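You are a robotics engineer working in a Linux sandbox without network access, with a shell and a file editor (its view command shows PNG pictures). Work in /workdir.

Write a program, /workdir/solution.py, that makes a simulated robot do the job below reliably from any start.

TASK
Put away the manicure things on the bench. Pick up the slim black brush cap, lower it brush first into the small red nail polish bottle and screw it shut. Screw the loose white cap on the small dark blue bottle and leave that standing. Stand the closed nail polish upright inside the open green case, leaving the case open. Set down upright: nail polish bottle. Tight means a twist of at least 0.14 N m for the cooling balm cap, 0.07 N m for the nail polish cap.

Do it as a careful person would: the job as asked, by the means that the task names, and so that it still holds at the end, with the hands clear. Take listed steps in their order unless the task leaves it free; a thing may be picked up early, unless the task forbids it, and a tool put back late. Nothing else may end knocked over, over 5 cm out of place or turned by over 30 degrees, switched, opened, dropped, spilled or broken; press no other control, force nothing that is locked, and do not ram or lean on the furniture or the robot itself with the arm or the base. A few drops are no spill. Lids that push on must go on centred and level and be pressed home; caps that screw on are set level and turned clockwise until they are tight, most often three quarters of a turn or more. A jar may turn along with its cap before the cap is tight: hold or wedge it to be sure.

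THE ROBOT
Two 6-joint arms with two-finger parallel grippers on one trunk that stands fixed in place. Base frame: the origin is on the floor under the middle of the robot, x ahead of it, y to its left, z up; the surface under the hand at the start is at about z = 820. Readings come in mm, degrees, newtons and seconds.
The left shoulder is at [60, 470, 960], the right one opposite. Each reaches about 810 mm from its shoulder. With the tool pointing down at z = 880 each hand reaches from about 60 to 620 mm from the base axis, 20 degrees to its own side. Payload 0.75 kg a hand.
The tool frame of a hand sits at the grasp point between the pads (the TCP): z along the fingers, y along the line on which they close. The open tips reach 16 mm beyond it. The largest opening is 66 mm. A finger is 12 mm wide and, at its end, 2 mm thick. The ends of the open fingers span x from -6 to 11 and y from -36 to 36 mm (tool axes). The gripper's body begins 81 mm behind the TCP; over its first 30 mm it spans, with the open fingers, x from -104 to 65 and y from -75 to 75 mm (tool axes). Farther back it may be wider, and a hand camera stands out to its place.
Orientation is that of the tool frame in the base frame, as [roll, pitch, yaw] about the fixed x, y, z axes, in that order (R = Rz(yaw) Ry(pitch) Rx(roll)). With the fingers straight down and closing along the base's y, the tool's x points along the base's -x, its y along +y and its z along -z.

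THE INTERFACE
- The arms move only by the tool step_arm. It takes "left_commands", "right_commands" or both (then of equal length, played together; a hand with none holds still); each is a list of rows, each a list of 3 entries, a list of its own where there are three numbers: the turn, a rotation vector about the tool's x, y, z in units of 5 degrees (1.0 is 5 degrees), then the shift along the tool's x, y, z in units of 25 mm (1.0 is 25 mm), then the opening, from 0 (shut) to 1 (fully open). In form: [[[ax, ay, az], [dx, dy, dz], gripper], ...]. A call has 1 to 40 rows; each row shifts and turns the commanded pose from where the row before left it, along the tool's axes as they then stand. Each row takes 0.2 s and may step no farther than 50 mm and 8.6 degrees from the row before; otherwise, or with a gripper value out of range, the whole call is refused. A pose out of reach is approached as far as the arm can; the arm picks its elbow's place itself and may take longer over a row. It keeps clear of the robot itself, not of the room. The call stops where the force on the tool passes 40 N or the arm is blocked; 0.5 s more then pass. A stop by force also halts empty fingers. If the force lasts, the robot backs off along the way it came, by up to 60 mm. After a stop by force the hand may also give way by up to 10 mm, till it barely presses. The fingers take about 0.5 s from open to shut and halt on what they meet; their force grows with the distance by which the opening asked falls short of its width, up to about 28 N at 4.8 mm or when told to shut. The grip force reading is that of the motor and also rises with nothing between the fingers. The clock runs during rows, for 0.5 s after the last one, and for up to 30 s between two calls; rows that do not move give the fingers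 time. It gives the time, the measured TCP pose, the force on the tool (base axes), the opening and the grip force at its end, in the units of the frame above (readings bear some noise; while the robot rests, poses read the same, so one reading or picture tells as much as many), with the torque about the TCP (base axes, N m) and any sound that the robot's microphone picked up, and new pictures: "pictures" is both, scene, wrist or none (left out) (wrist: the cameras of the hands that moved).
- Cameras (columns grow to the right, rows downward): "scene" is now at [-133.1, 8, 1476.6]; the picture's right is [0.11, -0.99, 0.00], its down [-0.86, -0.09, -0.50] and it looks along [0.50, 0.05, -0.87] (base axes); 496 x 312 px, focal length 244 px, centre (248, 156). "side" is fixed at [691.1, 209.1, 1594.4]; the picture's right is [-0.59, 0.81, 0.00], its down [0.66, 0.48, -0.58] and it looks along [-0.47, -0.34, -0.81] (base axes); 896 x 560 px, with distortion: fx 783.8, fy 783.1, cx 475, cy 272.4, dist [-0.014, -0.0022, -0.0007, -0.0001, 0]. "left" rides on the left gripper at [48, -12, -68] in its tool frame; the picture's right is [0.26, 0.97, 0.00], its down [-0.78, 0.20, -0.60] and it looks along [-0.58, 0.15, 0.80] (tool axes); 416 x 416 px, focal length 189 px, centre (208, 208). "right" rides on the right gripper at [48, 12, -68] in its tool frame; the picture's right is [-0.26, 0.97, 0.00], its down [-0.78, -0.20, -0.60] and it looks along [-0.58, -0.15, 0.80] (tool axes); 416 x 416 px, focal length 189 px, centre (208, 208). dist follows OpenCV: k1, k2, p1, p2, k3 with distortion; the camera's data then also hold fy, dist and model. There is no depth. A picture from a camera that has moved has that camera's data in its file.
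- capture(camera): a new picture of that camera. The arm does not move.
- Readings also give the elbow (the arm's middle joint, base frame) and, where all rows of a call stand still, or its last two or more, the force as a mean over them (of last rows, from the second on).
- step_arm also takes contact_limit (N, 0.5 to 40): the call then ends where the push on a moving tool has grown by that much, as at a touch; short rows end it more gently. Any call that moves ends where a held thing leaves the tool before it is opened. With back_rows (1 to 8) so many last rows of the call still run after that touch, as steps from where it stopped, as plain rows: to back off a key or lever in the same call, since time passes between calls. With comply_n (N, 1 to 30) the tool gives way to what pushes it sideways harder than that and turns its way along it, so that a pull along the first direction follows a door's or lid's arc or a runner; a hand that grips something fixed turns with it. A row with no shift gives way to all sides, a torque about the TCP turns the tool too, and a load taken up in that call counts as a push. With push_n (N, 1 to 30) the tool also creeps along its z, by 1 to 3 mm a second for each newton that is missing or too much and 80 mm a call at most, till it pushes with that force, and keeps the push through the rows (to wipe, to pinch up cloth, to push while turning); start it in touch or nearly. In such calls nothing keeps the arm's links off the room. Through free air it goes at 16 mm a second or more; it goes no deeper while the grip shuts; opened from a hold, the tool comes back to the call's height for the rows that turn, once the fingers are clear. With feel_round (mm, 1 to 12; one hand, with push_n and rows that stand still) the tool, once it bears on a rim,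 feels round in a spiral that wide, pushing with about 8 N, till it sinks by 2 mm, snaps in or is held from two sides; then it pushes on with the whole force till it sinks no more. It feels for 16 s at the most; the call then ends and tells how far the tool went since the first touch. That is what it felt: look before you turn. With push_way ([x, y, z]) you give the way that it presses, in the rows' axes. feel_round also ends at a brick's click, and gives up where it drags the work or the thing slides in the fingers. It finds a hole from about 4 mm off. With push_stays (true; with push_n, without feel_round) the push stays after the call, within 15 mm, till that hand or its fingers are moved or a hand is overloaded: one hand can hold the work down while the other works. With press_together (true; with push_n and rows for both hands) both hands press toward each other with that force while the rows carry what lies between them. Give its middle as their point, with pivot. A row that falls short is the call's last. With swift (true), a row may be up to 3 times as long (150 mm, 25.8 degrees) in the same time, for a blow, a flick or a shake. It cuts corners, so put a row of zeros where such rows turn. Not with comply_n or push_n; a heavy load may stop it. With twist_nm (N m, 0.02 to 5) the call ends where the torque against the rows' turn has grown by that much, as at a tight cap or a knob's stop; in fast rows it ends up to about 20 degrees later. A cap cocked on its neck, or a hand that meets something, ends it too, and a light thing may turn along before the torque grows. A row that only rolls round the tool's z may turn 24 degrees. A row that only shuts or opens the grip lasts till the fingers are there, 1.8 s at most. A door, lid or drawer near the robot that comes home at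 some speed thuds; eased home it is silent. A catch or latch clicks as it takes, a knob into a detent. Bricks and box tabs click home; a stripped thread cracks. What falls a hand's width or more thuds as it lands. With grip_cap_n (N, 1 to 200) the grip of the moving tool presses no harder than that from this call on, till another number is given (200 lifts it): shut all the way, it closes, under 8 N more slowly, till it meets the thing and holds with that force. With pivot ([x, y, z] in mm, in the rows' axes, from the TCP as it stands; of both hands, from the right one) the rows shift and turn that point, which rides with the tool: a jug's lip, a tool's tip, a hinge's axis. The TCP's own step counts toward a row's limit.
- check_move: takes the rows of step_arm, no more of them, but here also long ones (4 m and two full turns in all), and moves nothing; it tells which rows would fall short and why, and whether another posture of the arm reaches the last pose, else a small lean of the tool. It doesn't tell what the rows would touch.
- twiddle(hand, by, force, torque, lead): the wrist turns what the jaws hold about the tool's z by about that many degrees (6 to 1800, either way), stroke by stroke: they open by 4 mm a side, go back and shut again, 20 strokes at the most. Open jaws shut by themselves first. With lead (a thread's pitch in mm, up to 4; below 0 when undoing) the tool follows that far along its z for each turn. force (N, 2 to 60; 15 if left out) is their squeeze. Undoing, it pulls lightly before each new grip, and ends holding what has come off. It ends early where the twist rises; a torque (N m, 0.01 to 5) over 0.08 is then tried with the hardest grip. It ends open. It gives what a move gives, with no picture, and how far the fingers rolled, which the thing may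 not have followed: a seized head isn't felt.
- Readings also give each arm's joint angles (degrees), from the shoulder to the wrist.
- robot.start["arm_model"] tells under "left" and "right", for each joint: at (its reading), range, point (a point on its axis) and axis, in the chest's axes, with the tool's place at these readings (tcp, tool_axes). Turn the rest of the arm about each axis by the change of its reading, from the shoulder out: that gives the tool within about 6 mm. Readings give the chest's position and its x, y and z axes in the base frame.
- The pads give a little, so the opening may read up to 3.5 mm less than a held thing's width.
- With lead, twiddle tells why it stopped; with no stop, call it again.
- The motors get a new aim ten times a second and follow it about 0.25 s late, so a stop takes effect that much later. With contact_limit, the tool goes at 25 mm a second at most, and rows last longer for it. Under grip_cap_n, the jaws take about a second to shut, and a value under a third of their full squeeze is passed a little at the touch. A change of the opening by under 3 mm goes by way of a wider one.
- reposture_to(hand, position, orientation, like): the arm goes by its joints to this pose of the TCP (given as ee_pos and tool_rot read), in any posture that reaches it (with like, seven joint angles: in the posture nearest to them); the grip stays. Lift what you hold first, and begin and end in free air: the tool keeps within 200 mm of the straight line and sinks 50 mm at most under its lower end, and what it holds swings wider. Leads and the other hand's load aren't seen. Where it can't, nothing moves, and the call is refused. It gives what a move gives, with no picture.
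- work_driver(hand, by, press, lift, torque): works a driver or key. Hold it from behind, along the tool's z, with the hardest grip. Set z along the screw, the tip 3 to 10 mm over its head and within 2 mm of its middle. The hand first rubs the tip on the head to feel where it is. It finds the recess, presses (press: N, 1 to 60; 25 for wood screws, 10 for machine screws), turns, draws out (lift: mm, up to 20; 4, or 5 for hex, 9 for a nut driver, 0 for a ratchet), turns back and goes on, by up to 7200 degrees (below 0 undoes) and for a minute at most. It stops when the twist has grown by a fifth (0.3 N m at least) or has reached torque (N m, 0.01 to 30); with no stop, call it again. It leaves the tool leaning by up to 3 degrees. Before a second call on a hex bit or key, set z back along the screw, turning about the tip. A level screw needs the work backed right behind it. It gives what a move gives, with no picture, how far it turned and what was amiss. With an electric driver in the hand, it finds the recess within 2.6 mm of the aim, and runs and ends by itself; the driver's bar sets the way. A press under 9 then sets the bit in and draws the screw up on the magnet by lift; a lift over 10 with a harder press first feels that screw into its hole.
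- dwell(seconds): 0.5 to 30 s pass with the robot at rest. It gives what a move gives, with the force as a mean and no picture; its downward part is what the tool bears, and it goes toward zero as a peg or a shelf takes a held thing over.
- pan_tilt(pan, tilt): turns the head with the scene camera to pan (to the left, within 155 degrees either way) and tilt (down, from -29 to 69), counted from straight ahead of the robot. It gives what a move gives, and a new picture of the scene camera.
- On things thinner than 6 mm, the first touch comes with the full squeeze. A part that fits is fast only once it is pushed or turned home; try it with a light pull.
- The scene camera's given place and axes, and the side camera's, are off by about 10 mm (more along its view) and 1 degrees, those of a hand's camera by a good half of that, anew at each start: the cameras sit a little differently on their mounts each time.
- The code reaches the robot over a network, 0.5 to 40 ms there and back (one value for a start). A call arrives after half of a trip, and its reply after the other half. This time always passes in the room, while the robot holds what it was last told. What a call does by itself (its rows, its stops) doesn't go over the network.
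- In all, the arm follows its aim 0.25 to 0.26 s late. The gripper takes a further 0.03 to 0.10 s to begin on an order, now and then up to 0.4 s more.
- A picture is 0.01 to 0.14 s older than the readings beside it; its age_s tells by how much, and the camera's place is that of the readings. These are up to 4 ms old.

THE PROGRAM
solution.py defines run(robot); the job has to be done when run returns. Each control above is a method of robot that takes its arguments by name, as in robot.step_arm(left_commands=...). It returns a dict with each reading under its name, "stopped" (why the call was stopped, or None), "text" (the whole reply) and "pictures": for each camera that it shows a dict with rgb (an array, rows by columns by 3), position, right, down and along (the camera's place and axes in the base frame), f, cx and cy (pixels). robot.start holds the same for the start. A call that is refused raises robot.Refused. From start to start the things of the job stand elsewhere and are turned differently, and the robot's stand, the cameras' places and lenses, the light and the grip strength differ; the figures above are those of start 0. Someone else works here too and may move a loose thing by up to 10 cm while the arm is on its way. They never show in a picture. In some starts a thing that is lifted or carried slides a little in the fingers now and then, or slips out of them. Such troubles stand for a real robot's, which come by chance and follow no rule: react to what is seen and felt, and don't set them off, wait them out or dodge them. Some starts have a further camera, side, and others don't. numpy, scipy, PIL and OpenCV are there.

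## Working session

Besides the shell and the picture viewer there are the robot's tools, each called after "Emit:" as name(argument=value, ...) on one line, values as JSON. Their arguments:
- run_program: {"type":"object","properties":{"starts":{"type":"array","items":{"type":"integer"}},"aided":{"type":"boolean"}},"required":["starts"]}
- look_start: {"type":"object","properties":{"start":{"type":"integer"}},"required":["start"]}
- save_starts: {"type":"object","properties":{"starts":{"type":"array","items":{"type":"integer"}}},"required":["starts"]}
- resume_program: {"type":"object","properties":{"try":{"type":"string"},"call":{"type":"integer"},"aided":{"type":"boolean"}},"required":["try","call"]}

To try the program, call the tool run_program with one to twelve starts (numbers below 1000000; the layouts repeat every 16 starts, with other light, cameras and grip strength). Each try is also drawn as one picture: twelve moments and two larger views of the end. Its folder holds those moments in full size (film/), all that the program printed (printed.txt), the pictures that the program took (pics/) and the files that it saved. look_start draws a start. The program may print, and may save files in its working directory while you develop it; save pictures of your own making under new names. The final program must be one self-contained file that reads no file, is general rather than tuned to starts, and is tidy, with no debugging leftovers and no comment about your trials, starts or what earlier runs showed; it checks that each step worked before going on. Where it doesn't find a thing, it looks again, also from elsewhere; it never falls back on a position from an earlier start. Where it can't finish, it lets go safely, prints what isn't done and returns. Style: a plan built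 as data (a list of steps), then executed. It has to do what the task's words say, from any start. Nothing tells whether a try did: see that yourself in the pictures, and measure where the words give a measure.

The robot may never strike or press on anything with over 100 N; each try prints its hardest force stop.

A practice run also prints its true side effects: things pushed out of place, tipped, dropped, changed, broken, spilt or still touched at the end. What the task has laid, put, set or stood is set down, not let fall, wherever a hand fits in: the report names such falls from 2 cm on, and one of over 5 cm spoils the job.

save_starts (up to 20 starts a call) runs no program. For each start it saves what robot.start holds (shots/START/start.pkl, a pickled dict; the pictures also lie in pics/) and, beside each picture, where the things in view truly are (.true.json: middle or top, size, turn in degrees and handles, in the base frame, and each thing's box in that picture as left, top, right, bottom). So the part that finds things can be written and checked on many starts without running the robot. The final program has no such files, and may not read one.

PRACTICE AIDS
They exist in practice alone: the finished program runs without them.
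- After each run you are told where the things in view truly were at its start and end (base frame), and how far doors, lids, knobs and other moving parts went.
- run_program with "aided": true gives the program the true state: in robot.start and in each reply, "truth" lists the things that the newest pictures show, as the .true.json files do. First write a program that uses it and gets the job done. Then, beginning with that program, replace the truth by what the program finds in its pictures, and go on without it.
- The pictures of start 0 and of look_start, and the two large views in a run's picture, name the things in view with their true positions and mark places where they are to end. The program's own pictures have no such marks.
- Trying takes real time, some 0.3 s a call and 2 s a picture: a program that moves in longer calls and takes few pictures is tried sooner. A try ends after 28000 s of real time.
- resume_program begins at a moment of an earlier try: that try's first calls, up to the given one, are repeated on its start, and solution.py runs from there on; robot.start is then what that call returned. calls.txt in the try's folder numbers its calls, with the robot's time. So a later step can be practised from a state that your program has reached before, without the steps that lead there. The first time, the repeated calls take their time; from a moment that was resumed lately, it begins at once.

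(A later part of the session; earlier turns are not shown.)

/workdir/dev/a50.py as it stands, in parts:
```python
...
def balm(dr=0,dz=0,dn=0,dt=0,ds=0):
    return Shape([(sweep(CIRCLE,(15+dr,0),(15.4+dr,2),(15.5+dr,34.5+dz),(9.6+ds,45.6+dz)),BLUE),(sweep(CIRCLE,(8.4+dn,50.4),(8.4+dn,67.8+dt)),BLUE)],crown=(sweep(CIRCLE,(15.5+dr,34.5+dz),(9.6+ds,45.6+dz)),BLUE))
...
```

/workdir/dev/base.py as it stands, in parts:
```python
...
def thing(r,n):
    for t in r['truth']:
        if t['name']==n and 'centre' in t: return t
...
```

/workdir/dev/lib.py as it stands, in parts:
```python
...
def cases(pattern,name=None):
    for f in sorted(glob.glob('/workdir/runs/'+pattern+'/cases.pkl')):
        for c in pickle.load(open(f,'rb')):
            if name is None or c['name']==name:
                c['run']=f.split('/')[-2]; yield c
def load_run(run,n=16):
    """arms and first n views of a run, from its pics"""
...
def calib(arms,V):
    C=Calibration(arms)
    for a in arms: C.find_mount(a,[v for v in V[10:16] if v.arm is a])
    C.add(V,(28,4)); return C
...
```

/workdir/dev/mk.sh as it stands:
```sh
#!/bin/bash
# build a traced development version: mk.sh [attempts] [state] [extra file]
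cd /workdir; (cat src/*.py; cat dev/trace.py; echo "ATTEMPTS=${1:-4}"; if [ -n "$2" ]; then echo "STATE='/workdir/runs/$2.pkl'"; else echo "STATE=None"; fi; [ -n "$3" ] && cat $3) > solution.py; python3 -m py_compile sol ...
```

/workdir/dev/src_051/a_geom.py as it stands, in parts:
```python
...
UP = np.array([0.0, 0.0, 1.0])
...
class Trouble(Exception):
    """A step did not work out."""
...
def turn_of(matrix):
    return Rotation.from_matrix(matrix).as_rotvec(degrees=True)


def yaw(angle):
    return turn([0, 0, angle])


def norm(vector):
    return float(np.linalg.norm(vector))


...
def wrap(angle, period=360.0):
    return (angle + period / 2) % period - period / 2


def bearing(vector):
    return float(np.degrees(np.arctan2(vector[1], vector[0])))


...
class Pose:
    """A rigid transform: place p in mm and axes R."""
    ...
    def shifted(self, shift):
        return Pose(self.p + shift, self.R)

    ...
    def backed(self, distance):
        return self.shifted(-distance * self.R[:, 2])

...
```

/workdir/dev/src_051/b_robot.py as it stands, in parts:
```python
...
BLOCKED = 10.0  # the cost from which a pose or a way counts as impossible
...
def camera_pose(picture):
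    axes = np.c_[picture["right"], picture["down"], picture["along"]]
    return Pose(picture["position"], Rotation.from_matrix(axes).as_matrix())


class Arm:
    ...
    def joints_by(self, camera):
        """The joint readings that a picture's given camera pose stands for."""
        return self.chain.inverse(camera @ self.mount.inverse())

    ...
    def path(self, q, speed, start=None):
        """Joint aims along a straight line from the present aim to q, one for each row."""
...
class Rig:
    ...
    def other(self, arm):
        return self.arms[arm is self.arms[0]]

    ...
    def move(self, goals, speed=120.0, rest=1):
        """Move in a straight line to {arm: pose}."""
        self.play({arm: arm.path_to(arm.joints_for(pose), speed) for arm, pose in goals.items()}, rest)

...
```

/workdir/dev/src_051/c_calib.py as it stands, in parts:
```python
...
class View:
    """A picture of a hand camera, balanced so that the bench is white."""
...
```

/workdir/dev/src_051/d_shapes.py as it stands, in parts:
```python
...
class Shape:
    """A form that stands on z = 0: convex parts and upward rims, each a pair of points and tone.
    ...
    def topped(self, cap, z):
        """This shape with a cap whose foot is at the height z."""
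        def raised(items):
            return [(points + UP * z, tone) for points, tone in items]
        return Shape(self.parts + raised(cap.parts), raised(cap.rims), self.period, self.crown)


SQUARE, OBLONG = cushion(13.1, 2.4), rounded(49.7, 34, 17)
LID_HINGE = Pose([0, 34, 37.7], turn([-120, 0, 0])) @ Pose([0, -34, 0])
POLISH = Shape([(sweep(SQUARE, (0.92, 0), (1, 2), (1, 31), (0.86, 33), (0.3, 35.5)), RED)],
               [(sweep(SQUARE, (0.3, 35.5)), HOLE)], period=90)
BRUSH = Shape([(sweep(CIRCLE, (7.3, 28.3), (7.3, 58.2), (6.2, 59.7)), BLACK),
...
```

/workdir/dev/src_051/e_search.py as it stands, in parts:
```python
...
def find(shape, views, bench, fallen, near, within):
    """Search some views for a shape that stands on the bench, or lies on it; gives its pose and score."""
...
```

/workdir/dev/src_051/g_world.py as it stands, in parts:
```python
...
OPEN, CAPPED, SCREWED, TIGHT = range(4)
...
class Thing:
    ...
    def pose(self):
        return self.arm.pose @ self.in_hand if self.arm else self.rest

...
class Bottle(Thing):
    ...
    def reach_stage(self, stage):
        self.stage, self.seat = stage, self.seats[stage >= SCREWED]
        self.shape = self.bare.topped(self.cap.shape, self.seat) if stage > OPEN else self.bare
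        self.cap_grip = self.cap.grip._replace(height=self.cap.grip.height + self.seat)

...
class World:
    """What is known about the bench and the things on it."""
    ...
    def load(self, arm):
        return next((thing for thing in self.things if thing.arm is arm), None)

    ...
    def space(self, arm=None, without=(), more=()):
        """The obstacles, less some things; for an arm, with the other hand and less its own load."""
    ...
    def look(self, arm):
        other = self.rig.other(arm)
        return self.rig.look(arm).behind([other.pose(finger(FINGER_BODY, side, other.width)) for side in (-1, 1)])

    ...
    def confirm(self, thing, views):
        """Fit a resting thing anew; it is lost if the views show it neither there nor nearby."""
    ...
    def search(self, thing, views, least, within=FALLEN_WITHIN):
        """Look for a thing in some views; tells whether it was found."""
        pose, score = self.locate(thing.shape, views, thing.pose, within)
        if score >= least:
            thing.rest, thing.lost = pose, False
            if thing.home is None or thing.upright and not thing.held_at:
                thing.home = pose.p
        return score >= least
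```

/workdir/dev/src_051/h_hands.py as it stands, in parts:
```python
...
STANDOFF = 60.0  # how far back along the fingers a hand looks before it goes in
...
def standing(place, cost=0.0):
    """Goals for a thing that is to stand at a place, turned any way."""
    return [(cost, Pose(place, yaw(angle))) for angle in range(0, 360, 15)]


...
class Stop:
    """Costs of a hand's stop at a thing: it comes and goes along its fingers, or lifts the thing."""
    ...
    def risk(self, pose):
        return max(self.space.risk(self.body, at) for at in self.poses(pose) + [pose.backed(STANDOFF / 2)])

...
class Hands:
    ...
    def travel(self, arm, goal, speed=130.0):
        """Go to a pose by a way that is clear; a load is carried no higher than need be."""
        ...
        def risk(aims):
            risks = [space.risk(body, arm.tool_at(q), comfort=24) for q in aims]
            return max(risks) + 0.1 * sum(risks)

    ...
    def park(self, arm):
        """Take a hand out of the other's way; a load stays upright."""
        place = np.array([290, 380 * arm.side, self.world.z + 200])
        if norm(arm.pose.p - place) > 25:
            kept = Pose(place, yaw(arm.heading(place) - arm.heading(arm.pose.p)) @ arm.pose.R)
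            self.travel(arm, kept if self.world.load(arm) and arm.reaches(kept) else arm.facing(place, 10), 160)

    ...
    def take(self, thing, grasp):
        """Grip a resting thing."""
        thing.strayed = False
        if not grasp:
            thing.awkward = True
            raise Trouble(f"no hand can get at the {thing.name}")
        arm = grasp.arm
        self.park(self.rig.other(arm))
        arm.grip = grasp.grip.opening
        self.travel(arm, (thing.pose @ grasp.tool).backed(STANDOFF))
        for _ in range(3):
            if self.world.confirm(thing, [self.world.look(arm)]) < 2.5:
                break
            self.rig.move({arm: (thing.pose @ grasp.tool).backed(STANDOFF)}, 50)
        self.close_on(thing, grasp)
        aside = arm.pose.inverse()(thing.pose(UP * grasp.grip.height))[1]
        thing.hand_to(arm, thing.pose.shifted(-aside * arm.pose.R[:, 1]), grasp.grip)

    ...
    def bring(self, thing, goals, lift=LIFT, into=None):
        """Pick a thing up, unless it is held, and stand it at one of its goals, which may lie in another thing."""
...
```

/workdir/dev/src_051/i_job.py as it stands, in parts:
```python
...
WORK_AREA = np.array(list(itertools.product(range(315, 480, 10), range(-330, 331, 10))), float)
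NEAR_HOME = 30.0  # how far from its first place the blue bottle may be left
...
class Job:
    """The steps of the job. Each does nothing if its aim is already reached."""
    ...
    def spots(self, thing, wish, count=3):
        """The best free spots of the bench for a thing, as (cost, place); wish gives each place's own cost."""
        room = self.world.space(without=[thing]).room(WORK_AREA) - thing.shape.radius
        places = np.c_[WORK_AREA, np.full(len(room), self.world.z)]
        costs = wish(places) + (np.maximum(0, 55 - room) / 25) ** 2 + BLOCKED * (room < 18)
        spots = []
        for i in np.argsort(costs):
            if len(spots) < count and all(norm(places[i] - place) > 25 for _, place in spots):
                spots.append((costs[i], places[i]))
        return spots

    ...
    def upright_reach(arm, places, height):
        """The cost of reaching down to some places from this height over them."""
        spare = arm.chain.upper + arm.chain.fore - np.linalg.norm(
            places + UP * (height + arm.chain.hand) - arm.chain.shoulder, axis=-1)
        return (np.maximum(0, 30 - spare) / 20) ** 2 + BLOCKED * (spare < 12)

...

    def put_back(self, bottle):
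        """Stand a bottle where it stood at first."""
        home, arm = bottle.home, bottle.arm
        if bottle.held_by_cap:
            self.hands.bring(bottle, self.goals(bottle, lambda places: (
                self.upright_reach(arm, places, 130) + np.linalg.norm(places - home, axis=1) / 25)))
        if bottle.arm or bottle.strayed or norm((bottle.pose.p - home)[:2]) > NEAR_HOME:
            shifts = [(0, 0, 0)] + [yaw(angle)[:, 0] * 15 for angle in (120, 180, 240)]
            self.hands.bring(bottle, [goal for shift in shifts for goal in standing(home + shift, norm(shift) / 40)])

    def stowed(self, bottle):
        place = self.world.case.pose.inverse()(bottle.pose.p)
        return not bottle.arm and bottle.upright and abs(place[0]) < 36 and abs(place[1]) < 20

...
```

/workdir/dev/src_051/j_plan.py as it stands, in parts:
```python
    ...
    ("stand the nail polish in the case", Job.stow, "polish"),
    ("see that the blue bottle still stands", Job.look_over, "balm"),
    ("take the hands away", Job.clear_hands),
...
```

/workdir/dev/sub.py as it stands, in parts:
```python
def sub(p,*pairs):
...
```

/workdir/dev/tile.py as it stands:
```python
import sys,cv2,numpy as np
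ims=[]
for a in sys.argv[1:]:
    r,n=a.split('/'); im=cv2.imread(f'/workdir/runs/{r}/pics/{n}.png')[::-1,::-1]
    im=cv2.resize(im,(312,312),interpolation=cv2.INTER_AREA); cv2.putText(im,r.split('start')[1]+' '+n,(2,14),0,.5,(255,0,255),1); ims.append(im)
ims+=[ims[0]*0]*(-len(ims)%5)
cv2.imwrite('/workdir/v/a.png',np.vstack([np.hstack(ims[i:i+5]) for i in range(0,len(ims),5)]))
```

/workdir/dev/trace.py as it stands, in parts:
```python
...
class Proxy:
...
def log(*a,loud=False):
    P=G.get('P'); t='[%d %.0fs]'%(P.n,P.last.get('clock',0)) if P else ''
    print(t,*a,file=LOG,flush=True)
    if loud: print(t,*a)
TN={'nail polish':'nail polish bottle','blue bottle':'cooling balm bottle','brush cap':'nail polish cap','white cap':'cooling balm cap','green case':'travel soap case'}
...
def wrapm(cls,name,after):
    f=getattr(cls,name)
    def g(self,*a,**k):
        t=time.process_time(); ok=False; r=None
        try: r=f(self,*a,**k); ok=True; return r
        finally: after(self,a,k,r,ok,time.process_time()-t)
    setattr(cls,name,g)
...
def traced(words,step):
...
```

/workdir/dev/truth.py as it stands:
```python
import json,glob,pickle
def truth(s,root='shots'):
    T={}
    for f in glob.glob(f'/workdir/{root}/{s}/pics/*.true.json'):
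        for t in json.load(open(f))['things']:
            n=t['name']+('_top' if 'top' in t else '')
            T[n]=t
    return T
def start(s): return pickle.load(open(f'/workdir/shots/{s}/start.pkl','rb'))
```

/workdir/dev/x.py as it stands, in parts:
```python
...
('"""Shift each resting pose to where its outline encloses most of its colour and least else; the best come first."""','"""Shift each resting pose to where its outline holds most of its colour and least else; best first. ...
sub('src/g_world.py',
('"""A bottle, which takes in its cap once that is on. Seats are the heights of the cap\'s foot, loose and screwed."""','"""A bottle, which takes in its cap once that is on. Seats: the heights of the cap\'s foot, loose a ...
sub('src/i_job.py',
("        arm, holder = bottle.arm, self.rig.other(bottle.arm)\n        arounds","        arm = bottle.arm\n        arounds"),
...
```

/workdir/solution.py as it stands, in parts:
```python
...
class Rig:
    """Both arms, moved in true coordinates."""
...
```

View /workdir/v/a.png

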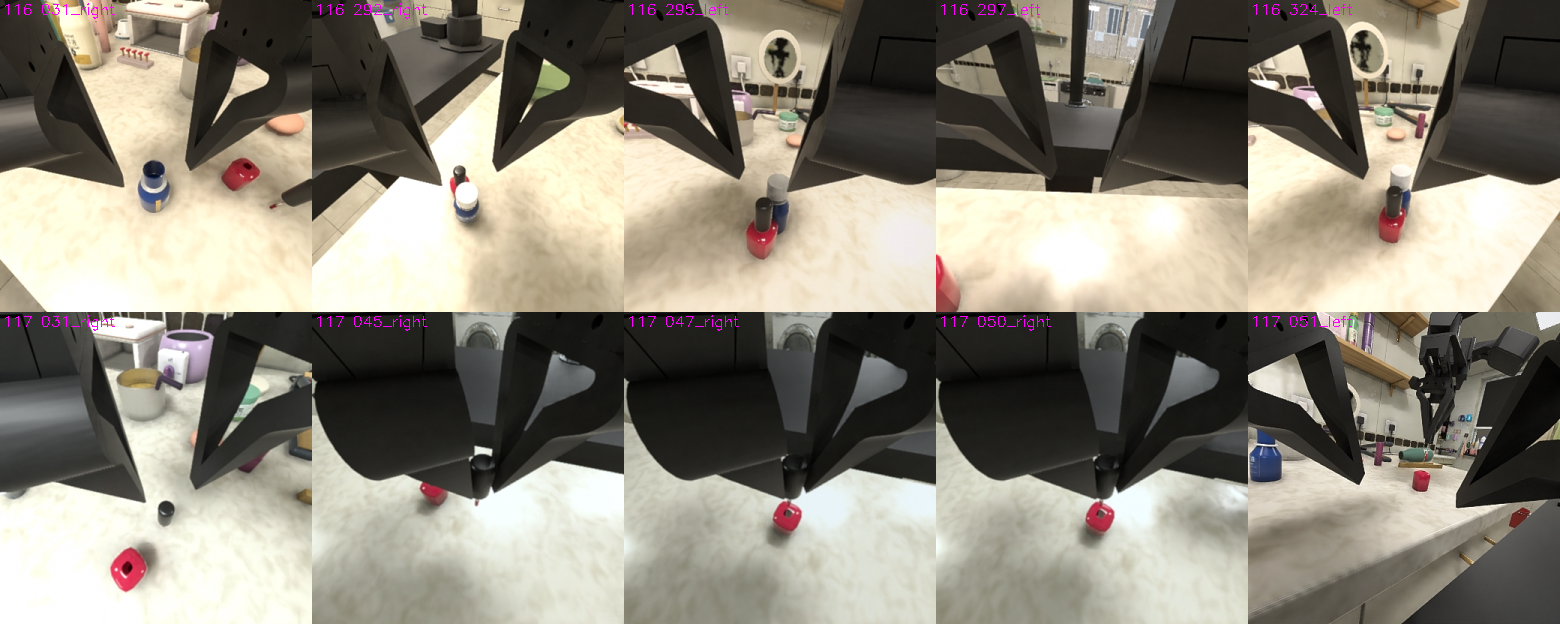

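```bash
cd /workdir; python3 - <<'E'
import json,numpy as np
np.set_printoptions(precision=2,suppress=True)
for n in ('165_right','168_right','292_right','295_left','297_left','324_left'):
    j=json.load(open(f'runs/051_start116/pics/{n}.json')); print(n,np.array(j['position']),np.array(j['along']),np.array(j['right']))
E
awk '$2>395 && $2<445' runs/051_start116/calls.txt | tr '\n' ';'
R=051_start116; python3 dev/tile.py $R/165_right $R/168_right $R/254_right $R/266_right $R/268_right $R/280_right $R/292_right $R/295_left $R/297_left $R/301_left
```

```text
165_right [ 339.4  -85.3 1003.5] [ 0.47  0.28 -0.84] [-0.59  0.81 -0.06]
168_right [372.3  50.2 977. ] [ 0.21 -0.57 -0.79] [0.95 0.32 0.03]
292_right [ 414.4 -117.9 1024.1] [-0.29  0.49 -0.82] [-0.83 -0.55 -0.04]
295_left [290.2 -29.4 977.4] [ 0.81 -0.33 -0.48] [ 0.33  0.94 -0.08]
297_left [401.3   4.1 943. ] [-0.86  0.13 -0.5 ] [-0.08 -0.99 -0.11]
324_left [292.2   2.  977.6] [ 0.7  -0.52 -0.49] [ 0.56  0.82 -0.07]
261 400.4 s step_arm;262 400.4 s capture;263 407.6 s step_arm;264 412.6 s step_arm;265 412.6 s capture;266 412.6 s capture;267 415.0 s step_arm;268 415.0 s capture;269 415.0 s capture;270 417.2 s step_arm;271 417.2 s capture;272 417.2 s capture;273 419.2 s step_arm;274 419.2 s capture;275 419.2 s capture;276 421.6 s step_arm;277 421.6 s capture;278 421.6 s capture;279 423.4 s step_arm;280 423.4 s capture;281 423.4 s capture;282 426.2 s step_arm;283 426.2 s capture;284 426.3 s capture;285 432.1 s step_arm;286 435.2 s step_arm;287 435.2 s capture;288 436.4 s step_arm;289 438.2 s step_arm;290 438.9 s step_arm;291 439.6 s step_arm;292 440.3 s step_arm;293 441.8 s step_arm;294 443.4 s step_arm;295 444.5 s step_arm;
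```

View /workdir/v/a.png

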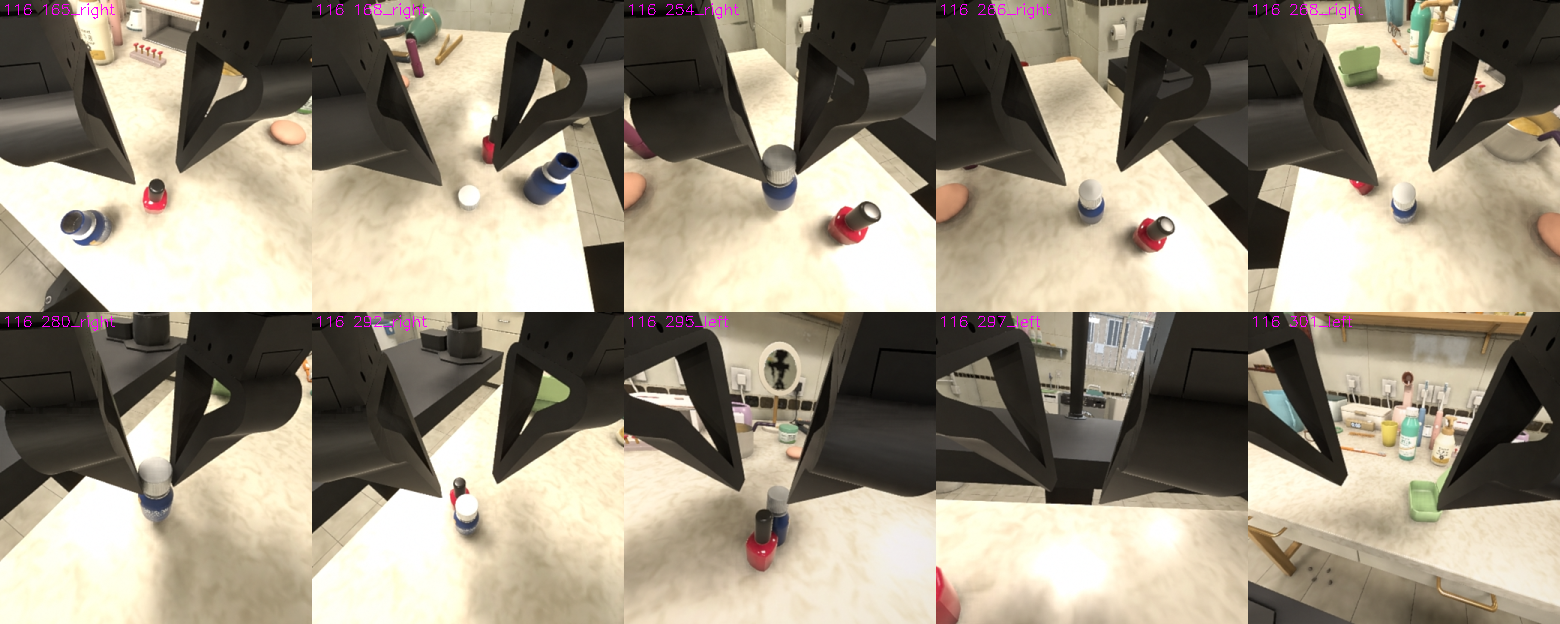

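```bash
cd /workdir; cat dev/a23.py; echo ------; cat dev/a45.py; echo -----; cat dev/base.py | head -60; cat dev/sub.py
```

```text
from lib import *
import os
for run in sys.argv[1:]:
    f='/workdir/v/c_%s.pkl'%run; arms,V=load_run(run)
    if not os.path.exists(f): C=calib(arms,V); pickle.dump(([a.errors for a in arms],C.z),open(f,'wb'))
    E,z=pickle.load(open(f,'rb'))
    for a,e in zip(arms,E): a.errors=e
    for v in V: v.update()
    out=[]; t=time.time()
    for sh in (POLISH,BALM,BRUSH,BALM_CAP,CASE):
        p,s=find(sh,V,z); out.append('%s %.2f'%(p and p.p[:2].round(),s))
    print(run,*out,round(bearing(p.R[:,0])),'%.1fs'%(time.time()-t))
------
from lib import *
import types, multiprocessing as mp
W0=World(None); W0.views_of=lambda th,v:v
def mk(c):
    w=World(None); th={'nail polish':w.polish,'blue bottle':w.balm,'brush cap':w.polish.cap,'white cap':w.balm.cap}[c['name']]
    if c['stage']: th.reach_stage(c['stage'])
    arm=types.SimpleNamespace(pose=Pose(*c['tool']),holds=lambda g:True); th.hand_to(arm,Pose(c['p'],c['R']),th.grip); return th
def held(c): return c['tool'] and c['truth']
def err(th,c):
    h=getattr(th,'bare',th.shape).height/2; e=th.pose(UP*h)-c['truth']['centre']-c['off']
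    return e, angle_between(th.pose.R[:,2],UP)-c['truth']['tilt']
def one(a):
    c,fn,fake=a; V=[case_view(t) for t in c['views']]; th=mk(c)
    if fake:
        if th.held_crosswise: return None
        e,_=err(th,c)
        if abs(e[2])>3: return None
        if th.shape.height-th.in_hand.inverse()(UP*PAD)[2]+fake>th.shape.height-8: return None
        th.hand_to(th.arm,th.pose.shifted(th.pose.R[:,2]*fake))
    e0=err(th,c)[0]
    try: globals()[fn](W0,th,V)
    except Trouble: return (c['run'],c['n'],c['name'],c['stage'],len(V),e0[2],np.nan,np.nan,np.nan)
    e,t=err(th,c); return (c['run'],c['n'],c['name'],c['stage'],len(V),e0[2],e[2],norm(e[:2]),t)
cur=World.confirm_held
def test(fn,pats=('02[3-9]*','03*'),fakes=(0,),show=12):
    for fake in fakes:
        R=[]
        for pat in pats:
          for f in sorted(glob.glob('/workdir/runs/'+pat)):
            C=[c for c in cases(f.split('/')[-1]) if held(c)]
            if fake: C=[c for c in C if len(c['views'])==1 or c['n']%3==0]
            with mp.Pool(2) as p: R+=[r for r in p.map(one,[(c,fn,fake) for c in C]) if r]
        A=np.array([r[5:] for r in R]); bad=[r for r in R if not(abs(r[6])<3.5 and abs(r[8])<4)]
        print(fn,'fake',fake,'n',len(R),'fail',np.isnan(A[:,1]).sum(),'bad',len(bad),'rms z %.2f xy %.2f tilt %.2f'%tuple(np.sqrt(np.nanmean(A[:,1:]**2,0))))
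        for r in bad[:show]: print('  ',r[0][:3]+r[0][9:],r[1],r[2][:5],r[3],'v',r[4],'e0 %.1f z %.1f xy %.1f t %.1f'%r[5:])
if __name__=='__main__': test('cur',fakes=(0,12))
-----
import pickle, time
import numpy as np, cv2
from scipy.spatial.transform import Rotation as Ro
np.set_printoptions(precision=2,suppress=True,linewidth=160)
DOWN=np.diag([-1.,1,-1])
def Rz(a): return Ro.from_euler('z',a,degrees=True).as_matrix()
def rv(v): return Ro.from_rotvec(v,degrees=True).as_matrix()
def lg(R): return Ro.from_matrix(R).as_rotvec(degrees=True)
def pose(r,h): return np.array(r[h+'_ee_pos'],float),Ro.from_euler('xyz',r[h+'_tool_rot'],degrees=True).as_matrix()
class Bot:
    def __init__(s,robot):
        s.robot=robot; s.r=robot.start; s.log=[]
        s.cmd={h:pose(s.r,h) for h in('left','right')}
        s.g={h:min(1,s.r[h+'_width']/66.) for h in s.cmd}
    def rec(s,tag,r):
        s.r=r if 'left_ee_pos' in r else s.r
        s.log.append(dict(tag=tag,r=r,cmd=dict(s.cmd),g=dict(s.g)))
        return r
    def rows(s,h,p,R,g,step=25,astep=6):
        p0,R0=s.cmd[h]; w=lg(R0.T@R)
        n=int(max(1,np.ceil(np.linalg.norm(p-p0)/step),np.ceil(np.linalg.norm(w)/astep)))
        out=[]
        for i in range(n):
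            Ri=R0@rv(w*i/n)
            out.append([list(w/n/5),list(Ri.T@(p-p0)/n/25),float(g)])
        return out
    def go(s,h,p=None,R=None,g=None,tag='',step=25,astep=6,hold=0,**kw):
        p=s.cmd[h][0] if p is None else np.array(p,float); R=s.cmd[h][1] if R is None else R
        g=s.g[h] if g is None else g
        rows=s.rows(h,p,R,g,step,astep)+[[[0,0,0],[0,0,0],float(g)]]*hold
        s.cmd[h]=(p,R); s.g[h]=g
        while rows:
            k=dict(kw)
            if len(rows)>40: k.pop('pictures',None)
            r=s.robot.step_arm(**{h+'_commands':rows[:40]},**k); rows=rows[40:]
            if r['stopped']: print('STOPPED',r['stopped']); break
        return s.rec(tag,r)
    def show(s,h,tag=''):
        p,R=pose(s.r,h); pc,Rc=s.cmd[h]
        print(tag,'t',s.r['clock'],'p',p,'err',p-pc,'rot',lg(R@Rc.T),'F',s.r[h+'_force'],'M',s.r[h+'_moment'],'w',s.r[h+'_width'],s.r[h+'_grasp_force'],'q',s.r[h+'_joint angles'])
    def save(s,n='log.pkl'): pickle.dump(s.log,open(n,'wb'))
def thing(r,n):
    for t in r['truth']:
        if t['name']==n and 'centre' in t: return t
def go2(b,T,tag='',**kw):
    rows={h:b.rows(h,np.array(p,float),R,g,35,8) for h,(p,R,g) in T.items()}
    n=max(len(r) for r in rows.values())
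    for h,(p,R,g) in T.items():
        rows[h]+=[[[0,0,0],[0,0,0],float(g)]]*(n+2-len(rows[h])); b.cmd[h]=(np.array(p,float),R); b.g[h]=g
    r=b.robot.step_arm(**{h+'_commands':rows[h] for h in rows},**kw)
    if r['stopped']: print('STOPPED',tag,r['stopped'])
    b.rec(tag,r)
    for h in T:
        e=np.linalg.norm(pose(r,h)[0]-b.cmd[h][0])
        if e>12: print('far',tag,h,e)
def tool(h,p,tilt,roll):
    hd=np.degrees(np.arctan2(p[1]-(470 if h=='left' else -470),p[0]-60))
    return Rz(hd)@rv([0,-tilt,0])@DOWN@Rz(roll)
def sub(p,*pairs):
    p='/workdir/'+p; s=open(p).read()
    for a,b in pairs:
        if isinstance(a,tuple):
            i=s.index(a[0]); j=s.index(a[1],i) if a[1] else len(s); s=s[:i]+b+s[j:]
        else:
            assert a in s,(p,a); s=s.replace(a,b)
    open(p,'w').write(s)
```

```bash
cd /workdir; cat dev/lib.py; cat runs/051_start116/pics/295_left.json; echo; ls runs/051_start116 runs/051_start116/pics | grep -v -E "png|json" 
```

```text
import glob,pickle,sys,time,json
sys.path.insert(0,'/workdir/dev')
for _f in sorted(glob.glob('/workdir/src/*.py')): exec(compile(open(_f).read(),_f,'exec'))
np.set_printoptions(precision=2,suppress=True,linewidth=170)
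def load003(s):
    L=pickle.load(open(f'/workdir/runs/003_start{s}/log.pkl','rb')); arms={h:Arm(h,L[0]['r']) for h in HANDS}; Vs=[]
    for l in L[1:]:
        for h in HANDS:
            if h in l['r']['pictures']:
                arms[h].read(l['r']); v=View(arms[h],l['r']['pictures'][h]); v.tag=l['tag']; Vs.append(v)
    return arms,Vs
from truth import truth
def calibrated(s):
    arms,Vs=load003(s); E,z=pickle.load(open(f'/workdir/dev/cal{s}.pkl','rb'))
    for h in HANDS: arms[h].errors=E[h]
    for v in Vs: v.update()
    return arms,Vs,z
def crop(v,P,half=24,out=240,marks=()):
    c=v.project(P); k=out/(2*half); M=np.array([[k,0,out/2-k*c[0]],[0,k,out/2-k*c[1]]])
    im=cv2.warpAffine(np.uint8(np.clip(v.rgb*215,0,255)),M,(out,out),flags=cv2.INTER_CUBIC)
    for pts,col in marks:
        for u in np.atleast_2d(pts): cv2.circle(im,tuple(np.round((M@[*u,1])*4).astype(int)),4,col,-1,cv2.LINE_AA,2)
    return im
def sheet(ims,n,name='/workdir/v/a.png'):
    ims=ims+[ims[0]*0]*(-len(ims)%n); cv2.imwrite(name,np.vstack([np.hstack(ims[i:i+n]) for i in range(0,len(ims),n)])[...,::-1])
def case_view(t):
    im,p,R,hid,f,c=t; v=View.__new__(View); v.f=f; v.centre=c; v.rgb=np.float32(im)/160; v.size=np.array(im.shape[1::-1])
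    v.grey=v.rgb.mean(2); v.smooth=cv2.GaussianBlur(v.rgb,(0,0),0.8); v.camera=Pose(p,R); v.hidden=np.unpackbits(hid)[:v.grey.size].reshape(v.grey.shape)>0; v.cues={}; v.masks={}; v.glare=np.float32(np.all(v.rgb>=v.rgb.max((0,1))-0.025,-1))
    return v
def cases(pattern,name=None):
    for f in sorted(glob.glob('/workdir/runs/'+pattern+'/cases.pkl')):
        for c in pickle.load(open(f,'rb')):
            if name is None or c['name']==name:
                c['run']=f.split('/')[-2]; yield c
def load_run(run,n=16):
    """arms and first n views of a run, from its pics"""
    d='/workdir/runs/'+run+'/pics/'; st=pickle.load(open('/workdir/shots/0/start.pkl','rb'))
    def pic(f):
        j=json.load(open(f[:-4]+'.json')); j['rgb']=cv2.imread(f)[...,::-1]; return j
    arms={h:Arm(h,st) for h in HANDS}; V=[]
    for k,f in enumerate([f for f in sorted(glob.glob(d+'*.png')) if f.split('/')[-1][:3]!='000' and '.' not in f.split('/')[-1][:-4]][:n]):
        j=pic(f); a=arms[f.split('_')[-1][:-4]]
        cam=Pose(j['position'],Rotation.from_matrix(np.c_[j['right'],j['down'],j['along']]).as_matrix())
        a.q=a.chain.inverse(cam@a.mount.inverse()); a.width=45 if k in(12,13) else 66; V.append(View(a,j))
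    return list(arms.values()),V
def calib(arms,V):
    C=Calibration(arms)
    for a in arms: C.find_mount(a,[v for v in V[10:16] if v.arm is a])
    C.add(V,(28,4)); return C
def scatter(x,y,c=None,title='',size=330):
    im=np.full((size,size,3),255,np.uint8); x,y=np.asarray(x),np.asarray(y); X=abs(x).max()*1.05; Y=abs(y).max()*1.05
    cv2.line(im,(size//2,0),(size//2,size),(200,)*3); cv2.line(im,(0,size//2),(size,size//2),(200,)*3)
    col=[(255,0,0),(0,150,0),(0,0,255),(200,150,0),(200,0,200),(0,0,0)]
    for i,(a,b) in enumerate(zip(x,y)): cv2.circle(im,(int(size/2*(1+a/X)),int(size/2*(1-b/Y))),1,col[int(c[i])%6 if c is not None else 5],-1)
    cv2.putText(im,'%s X%.2f Y%.2f'%(title,X,Y),(2,12),0,.42,(0,0,0),1); cv2.rectangle(im,(0,0),(size-1,size-1),(0,0,0)); return im
{"position": [290.2, -29.4, 977.4], "right": [0.3315, 0.9402, -0.0788], "down": [0.4786, -0.0955, 0.8728], "along": [0.8131, -0.327, -0.4816], "f": 188.9, "cx": 208.0, "cy": 208.0, "age_s": 0.039}
runs/051_start116:
calls.txt
film
pics
printed.txt
solution.py

runs/051_start116/pics:
```

```bash
cd /workdir/dev; cat > a71.py <<'E'
from lib import *
import os,types
run='051_start116'; arms,V=load_run(run); f='/workdir/v/c_%s.pkl'%run
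if not os.path.exists(f): C=calib(arms,V); pickle.dump(([a.errors for a in arms],C.z),open(f,'wb'))
E,z=pickle.load(open(f,'rb'))
for a,e in zip(arms,E): a.errors=e
def view(n,w):
    p='/workdir/runs/%s/pics/%s'%(run,n); j=json.load(open(p+'.json')); j['rgb']=cv2.imread(p+'.png')[...,::-1]
    a=arms[n.endswith('right')]; a.q=a.joints_by(camera_pose(j)); a.width=w; return View(a,j)
w=World(None); w.z=z; b=w.polish; b.reach_stage(TIGHT); w.balm.reach_stage(TIGHT)
b.rest,s=find(b.shape,[view('165_right',33)],z,False,None,300); print('set down',b.rest.p,bearing(b.rest.R[:,0]),s)
w.balm.rest,s=find(w.balm.shape,[view('292_right',50)],z,False,None,300); w.balm.lost=False; print('blue',w.balm.rest.p,s)
first=b.rest; v=view('295_left',33); _bf=best_fit
def best_fit(*a,**k):
    r=_bf(*a,**k); print('   fit',r[0].p,'%.0f %.2f'%(bearing(r[0].R[:,0]),r[1])); return r
for k in range(4):
  for sh in ((0,0,0),(3,3,0),(-4,-4,0)):
    b.rest=first.shifted(sh)@Pose(R=yaw(90*k)); b.lost=False; was=b.rest
    try: d=w.confirm(b,[v])
    except Trouble as t: d=str(t)
    print(k,sh,'moved',d,'turned %.0f'%norm(turn_of(was.R.T@b.rest.R)))
E
python3 a71.py
```

```text
set down [375.25 -69.23 822.4 ] 30.267303163801127 0.95
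blue [392.16 -84.06 822.4 ] 0.3695652173913043
0 (0, 0, 0) moved 9.829095131866316 turned 12
0 (3, 3, 0) moved 9.768772534480199 turned 12
0 (-4, -4, 0) moved the nail polish is not as it was turned 12
1 (0, 0, 0) moved 9.829095131866316 turned 78
1 (3, 3, 0) moved 9.768772534480199 turned 78
1 (-4, -4, 0) moved the nail polish is not as it was turned 78
2 (0, 0, 0) moved 9.829095131866316 turned 168
2 (3, 3, 0) moved 9.768772534480199 turned 168
2 (-4, -4, 0) moved the nail polish is not as it was turned 168
3 (0, 0, 0) moved 9.829095131866316 turned 102
3 (3, 3, 0) moved 9.768772534480199 turned 102
3 (-4, -4, 0) moved the nail polish is not as it was turned 102
```

```bash
cd /workdir/dev; cat > a72.py <<'E'
from lib import *
Y=[]
for f in sorted(glob.glob('/workdir/runs/0[2-5]*/cases.pkl')):
    run=f.split('/')[-2]
    if run[:3] in('033','034','035','036','037','038','039','041','042','043','044') or run<'024': continue
    for c in pickle.load(open(f,'rb')):
        if c['tool'] or not c['truth']: continue
        h={'nail polish':17.75,'blue bottle':33.9,'brush cap':29.85,'white cap':8.7,'green case':18}[c['name']]
        P=Pose(c['p'],c['R']); e=(P(UP*h)-c['truth']['centre']-c['off'])
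        y=wrap(bearing(P.R[:,0])-c['truth']['yaw'],90) if c['name']=='nail polish' and P.R[2,2]>.95 else 0
        if c['name']=='nail polish' and P.R[2,2]>.95: Y.append(y)
        if norm(e[:2])>5.5 or abs(y)>15: print(run,c['n'],c['name'],c['stage'],e.round(0),'yaw %.0f'%y,'tilt',c['truth']['tilt'])
print(len(Y),np.percentile(np.abs(Y),[50,90,97,99]))
E
python3 a72.py
```

```text
024_start39 27 nail polish 0 [-48.  40.   1.] yaw -10 tilt 0
024_start39 30 nail polish 0 [-16.  11.   1.] yaw -5 tilt 0
025_start35 139 nail polish 3 [5. 6. 1.] yaw -3 tilt 0
025_start35 242 nail polish 3 [ 4. -4. -0.] yaw -2 tilt 0
029_start43 337 nail polish 3 [ 7. -7. -0.] yaw 4 tilt 0
029_start48 27 nail polish 0 [26. 49.  1.] yaw -8 tilt 0
040_start69 111 nail polish 3 [5. 4. 1.] yaw -3 tilt 0
040_start74 27 nail polish 0 [53. 54.  1.] yaw 4 tilt 0
040_start74 29 nail polish 0 [10.  9.  1.] yaw -1 tilt 0
048_start33 189 nail polish 3 [-0. -1.  1.] yaw -30 tilt 0
049_start218 27 nail polish 0 [-16. -57.   1.] yaw 7 tilt 0
049_start221 290 nail polish 3 [-6.  1. -0.] yaw 4 tilt 0
050_start227 156 nail polish 3 [-0.  2.  1.] yaw 15 tilt 0
430 [ 2.44  6.74 11.13 12.8 ]
```

```bash
cd /workdir/dev; python3 - <<'E'
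from sub import sub
sub('src/d_shapes.py',('''        return Shape(self.parts + raised(cap.parts), raised(cap.rims), self.period, self.crown)
''','''        return Shape(self.parts + raised(cap.parts), raised(cap.rims), self.period, self.crown)

    def turned_like(self, pose, other):
        """Of the poses in which it looks as in this one, the one that is nearest to another."""
        alike = [pose @ Pose(R=yaw(angle)) for angle in range(0, 360, self.period)]
        return min(alike, key=lambda turned: norm(turned.R - other.R))
'''))
sub('src/g_world.py',('''            thing.rest, thing.lost = pose, False
            if thing.home''','''            thing.rest, thing.lost = thing.shape.turned_like(pose, thing.pose or pose), False
            if thing.home'''))
sub('src/h_hands.py',('''        arm = grasp.arm
        self.park(self.rig.other(arm))
        arm.grip = grasp.grip.opening
        self.travel(arm, (thing.pose @ grasp.tool).backed(STANDOFF))
        for _ in range(3):
            if self.world.confirm(thing, [self.world.look(arm)]) < 2.5:
                break
            self.rig.move({arm: (thing.pose @ grasp.tool).backed(STANDOFF)}, 50)
''','''        arm, planned = grasp.arm, thing.pose @ grasp.tool
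        stop = Stop(arm, grasp.grip, self.world.space(without=[thing]))
        self.park(self.rig.other(arm))
        arm.grip = grasp.grip.opening
        self.travel(arm, planned.backed(STANDOFF))
        for _ in range(3):
            moved = self.world.confirm(thing, [self.world.look(arm)])
            goal = thing.pose @ grasp.tool
            if norm(turn_of(planned.R.T @ goal.R)) > 20 or stop.risk(goal) > BLOCKED + 4:
                raise Trouble(f"seen from nearby, the {thing.name} needs another grasp")
            if moved < 2.5:
                break
            self.rig.move({arm: goal.backed(STANDOFF)}, 50)
'''))
sub('src/i_job.py',('''        """The best free spots of the bench for a thing, as (cost, place); wish gives each place's own cost."""
        room = self.world.space(without=[thing]).room(WORK_AREA) - thing.shape.radius
''','''        """The best free spots of the bench for a thing, as (cost, place); wish gives each place's own cost.

        The blue bottle's first place is kept for that bottle.
        """
        balm = self.world.balm
        kept = [] if thing is balm else [balm.bare.points + balm.home]
        room = self.world.space(without=[thing], more=kept).room(WORK_AREA) - thing.shape.radius
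'''),
(('''    def put_back(self, bottle):''','''    def stowed('''),'''    def put_back(self, bottle):
        """Stand a bottle where it stood at first, or near there while that place is taken."""
        home, arm = bottle.home, bottle.arm
        shifts = np.array([np.zeros(3)] + [yaw(angle)[:, 0] * 15 for angle in (120, 180, 240)])
        free = self.world.space(without=[bottle]).room(home + shifts) > bottle.shape.radius + 8
        goals = [goal for shift in shifts[free] for goal in standing(home + shift, norm(shift) / 40)]
        if bottle.held_by_cap or arm and not goals:
            self.hands.bring(bottle, self.goals(bottle, lambda places: (
                self.upright_reach(arm, places, 130) + np.linalg.norm(places - home, axis=1) / 25)))
        if goals and (bottle.arm or bottle.strayed or norm((bottle.pose.p - home)[:2]) > NEAR_HOME):
            self.hands.bring(bottle, goals)

'''))
sub('src/j_plan.py',('''    ("see that the blue bottle still stands"''','''    ("put the blue bottle back if its place was taken", Job.put_back, "balm"),
    ("see that the blue bottle still stands"'''))
E
python3 a71.py; diff -r src_051 ../src | grep -c '^[<>]'; awk 'length>120' ../src/*.py | wc -l; cat drop3.py; cat show.sh
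```

```text
set down [375.25 -69.23 822.4 ] 30.267303163801127 0.95
blue [392.16 -84.06 822.4 ] 0.3695652173913043
0 (0, 0, 0) moved 9.829095131866316 turned 12
0 (3, 3, 0) moved 9.768772534480199 turned 12
0 (-4, -4, 0) moved the nail polish is not as it was turned 12
1 (0, 0, 0) moved 9.829095131866316 turned 12
1 (3, 3, 0) moved 9.768772534480199 turned 12
1 (-4, -4, 0) moved the nail polish is not as it was turned 12
2 (0, 0, 0) moved 9.829095131866316 turned 12
2 (3, 3, 0) moved 9.768772534480199 turned 12
2 (-4, -4, 0) moved the nail polish is not as it was turned 12
3 (0, 0, 0) moved 9.829095131866316 turned 12
3 (3, 3, 0) moved 9.768772534480199 turned 12
3 (-4, -4, 0) moved the nail polish is not as it was turned 12
42
0
import os
_S=int(os.getcwd().split('start')[-1]); _rng=np.random.default_rng(_S); _left=[3]
_travel=Hands.travel
def travel(self,arm,goal,*a,**k):
    th=self.world.load(arm)
    if isinstance(th,Bottle) and th.stage!=CAPPED and _left[0] and _rng.random()<(0.4 if th.upright else 0.15):
        _left[0]-=1; rig=self.rig; key=th.name+str(th.stage)
        def play(paths,rest=0):
            del rig.play; aims=paths[arm]; f=_rng.uniform(.1,1); rig.play({arm:aims[:int(len(aims)*f)+1]}); log('DROP',key,'%.2f'%f,desc(th))
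            rig.set_grip(arm,arm.width+5); rig.play({arm:[arm.aim]},2); rig.set_grip(arm,0)
            raise Trouble('test drop')
        rig.play=play
    return _travel(self,arm,goal,*a,**k)
Hands.travel=travel
#!/bin/bash
# show.sh RUN [from call] [to call]: log without routine settle lines
awk -F'[][ ]' -v a=${2:-0} -v b=${3:-9999} '$2>=a && $2<=b' /workdir/runs/$1/log.txt | grep -v "${4:-  settle}" | sed -E 's/ [0-9]+s\]/]/; s/  +/ /g; s/\[ /[/g; s/\. /  /g; s/  +/ /g' | cut -c1-170
```

```bash
cd /workdir/dev; cat >> trace.py <<'E'
REST={}
wrapm(Thing,'hand_to',lambda s,a,k,r,ok,t:REST.pop(s.name,None))
def _nudges(s,a,k,r,ok,t):
    if 'job' not in G: return
    now={u['name']:u for u in G['P'].newest if 'centre' in u}
    for th in G['job'].world.things:
        u=now.get(TN[th.name])
        if u and not th.arm:
            o=REST.get(th.name)
            if o and norm(np.subtract(u['centre'],o[0]))>3: log('MOVED (resting)',th.name,'since',o[1],o[0],u['centre'])
            REST[th.name]=(u['centre'],G['P'].n)
wrapm(Rig,'look',_nudges)
_see=Proxy.see
def see(s,rep): s.newest=rep.get('truth',[]); _see(s,rep)
Proxy.see=see
_move=Rig.move
def move(s,goals,*a,**k):
    for arm,p in goals.items():
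        ang=norm(turn_of(arm.pose.R.T@p.R))
        if ang>22 and min(p.p[2],arm.pose.p[2])<820+150: log('MOVED unchecked swing %.0f'%ang,arm.hand,sys._getframe(1).f_code.co_name,arm.pose.p,p.p)
    return _move(s,goals,*a,**k)
Rig.move=move
E
cat > block.py <<'E'
import os
if int(os.getcwd().split('start')[-1]) in (148,164):
    def set_aside(self,bottle):
        if bottle.arm:
            b=self.world.balm; log('home',b.home,b.pose.p)
            self.hands.bring(bottle,standing(b.home+[-8,12,0]))
    PLAN=[(w,traced(w,set_aside) if w=='set the nail polish down' else s,*b) for w,s,*b in PLAN]
E
./mk.sh 20 "" dev/block.py
```

```text
(no output)
```

```bash
cd /workdir/dev; cat > block.py <<'E'
import os
if int(os.getcwd().split('start')[-1]) in (148,164):
    def set_aside(self,bottle):
        if bottle.arm:
            b=self.world.balm; log('home',b.home,b.pose.p)
            if norm(b.home-b.pose.p)>60: self.hands.bring(bottle,standing(b.home+[-8,12,0]))
            else: _Job.set_aside(self,bottle)
    PLAN=[(w,traced(w,set_aside) if w=='set the nail polish down' else s,*b) for w,s,*b in PLAN]
E
./mk.sh 20 "" dev/block.py
```

```text
(no output)
```

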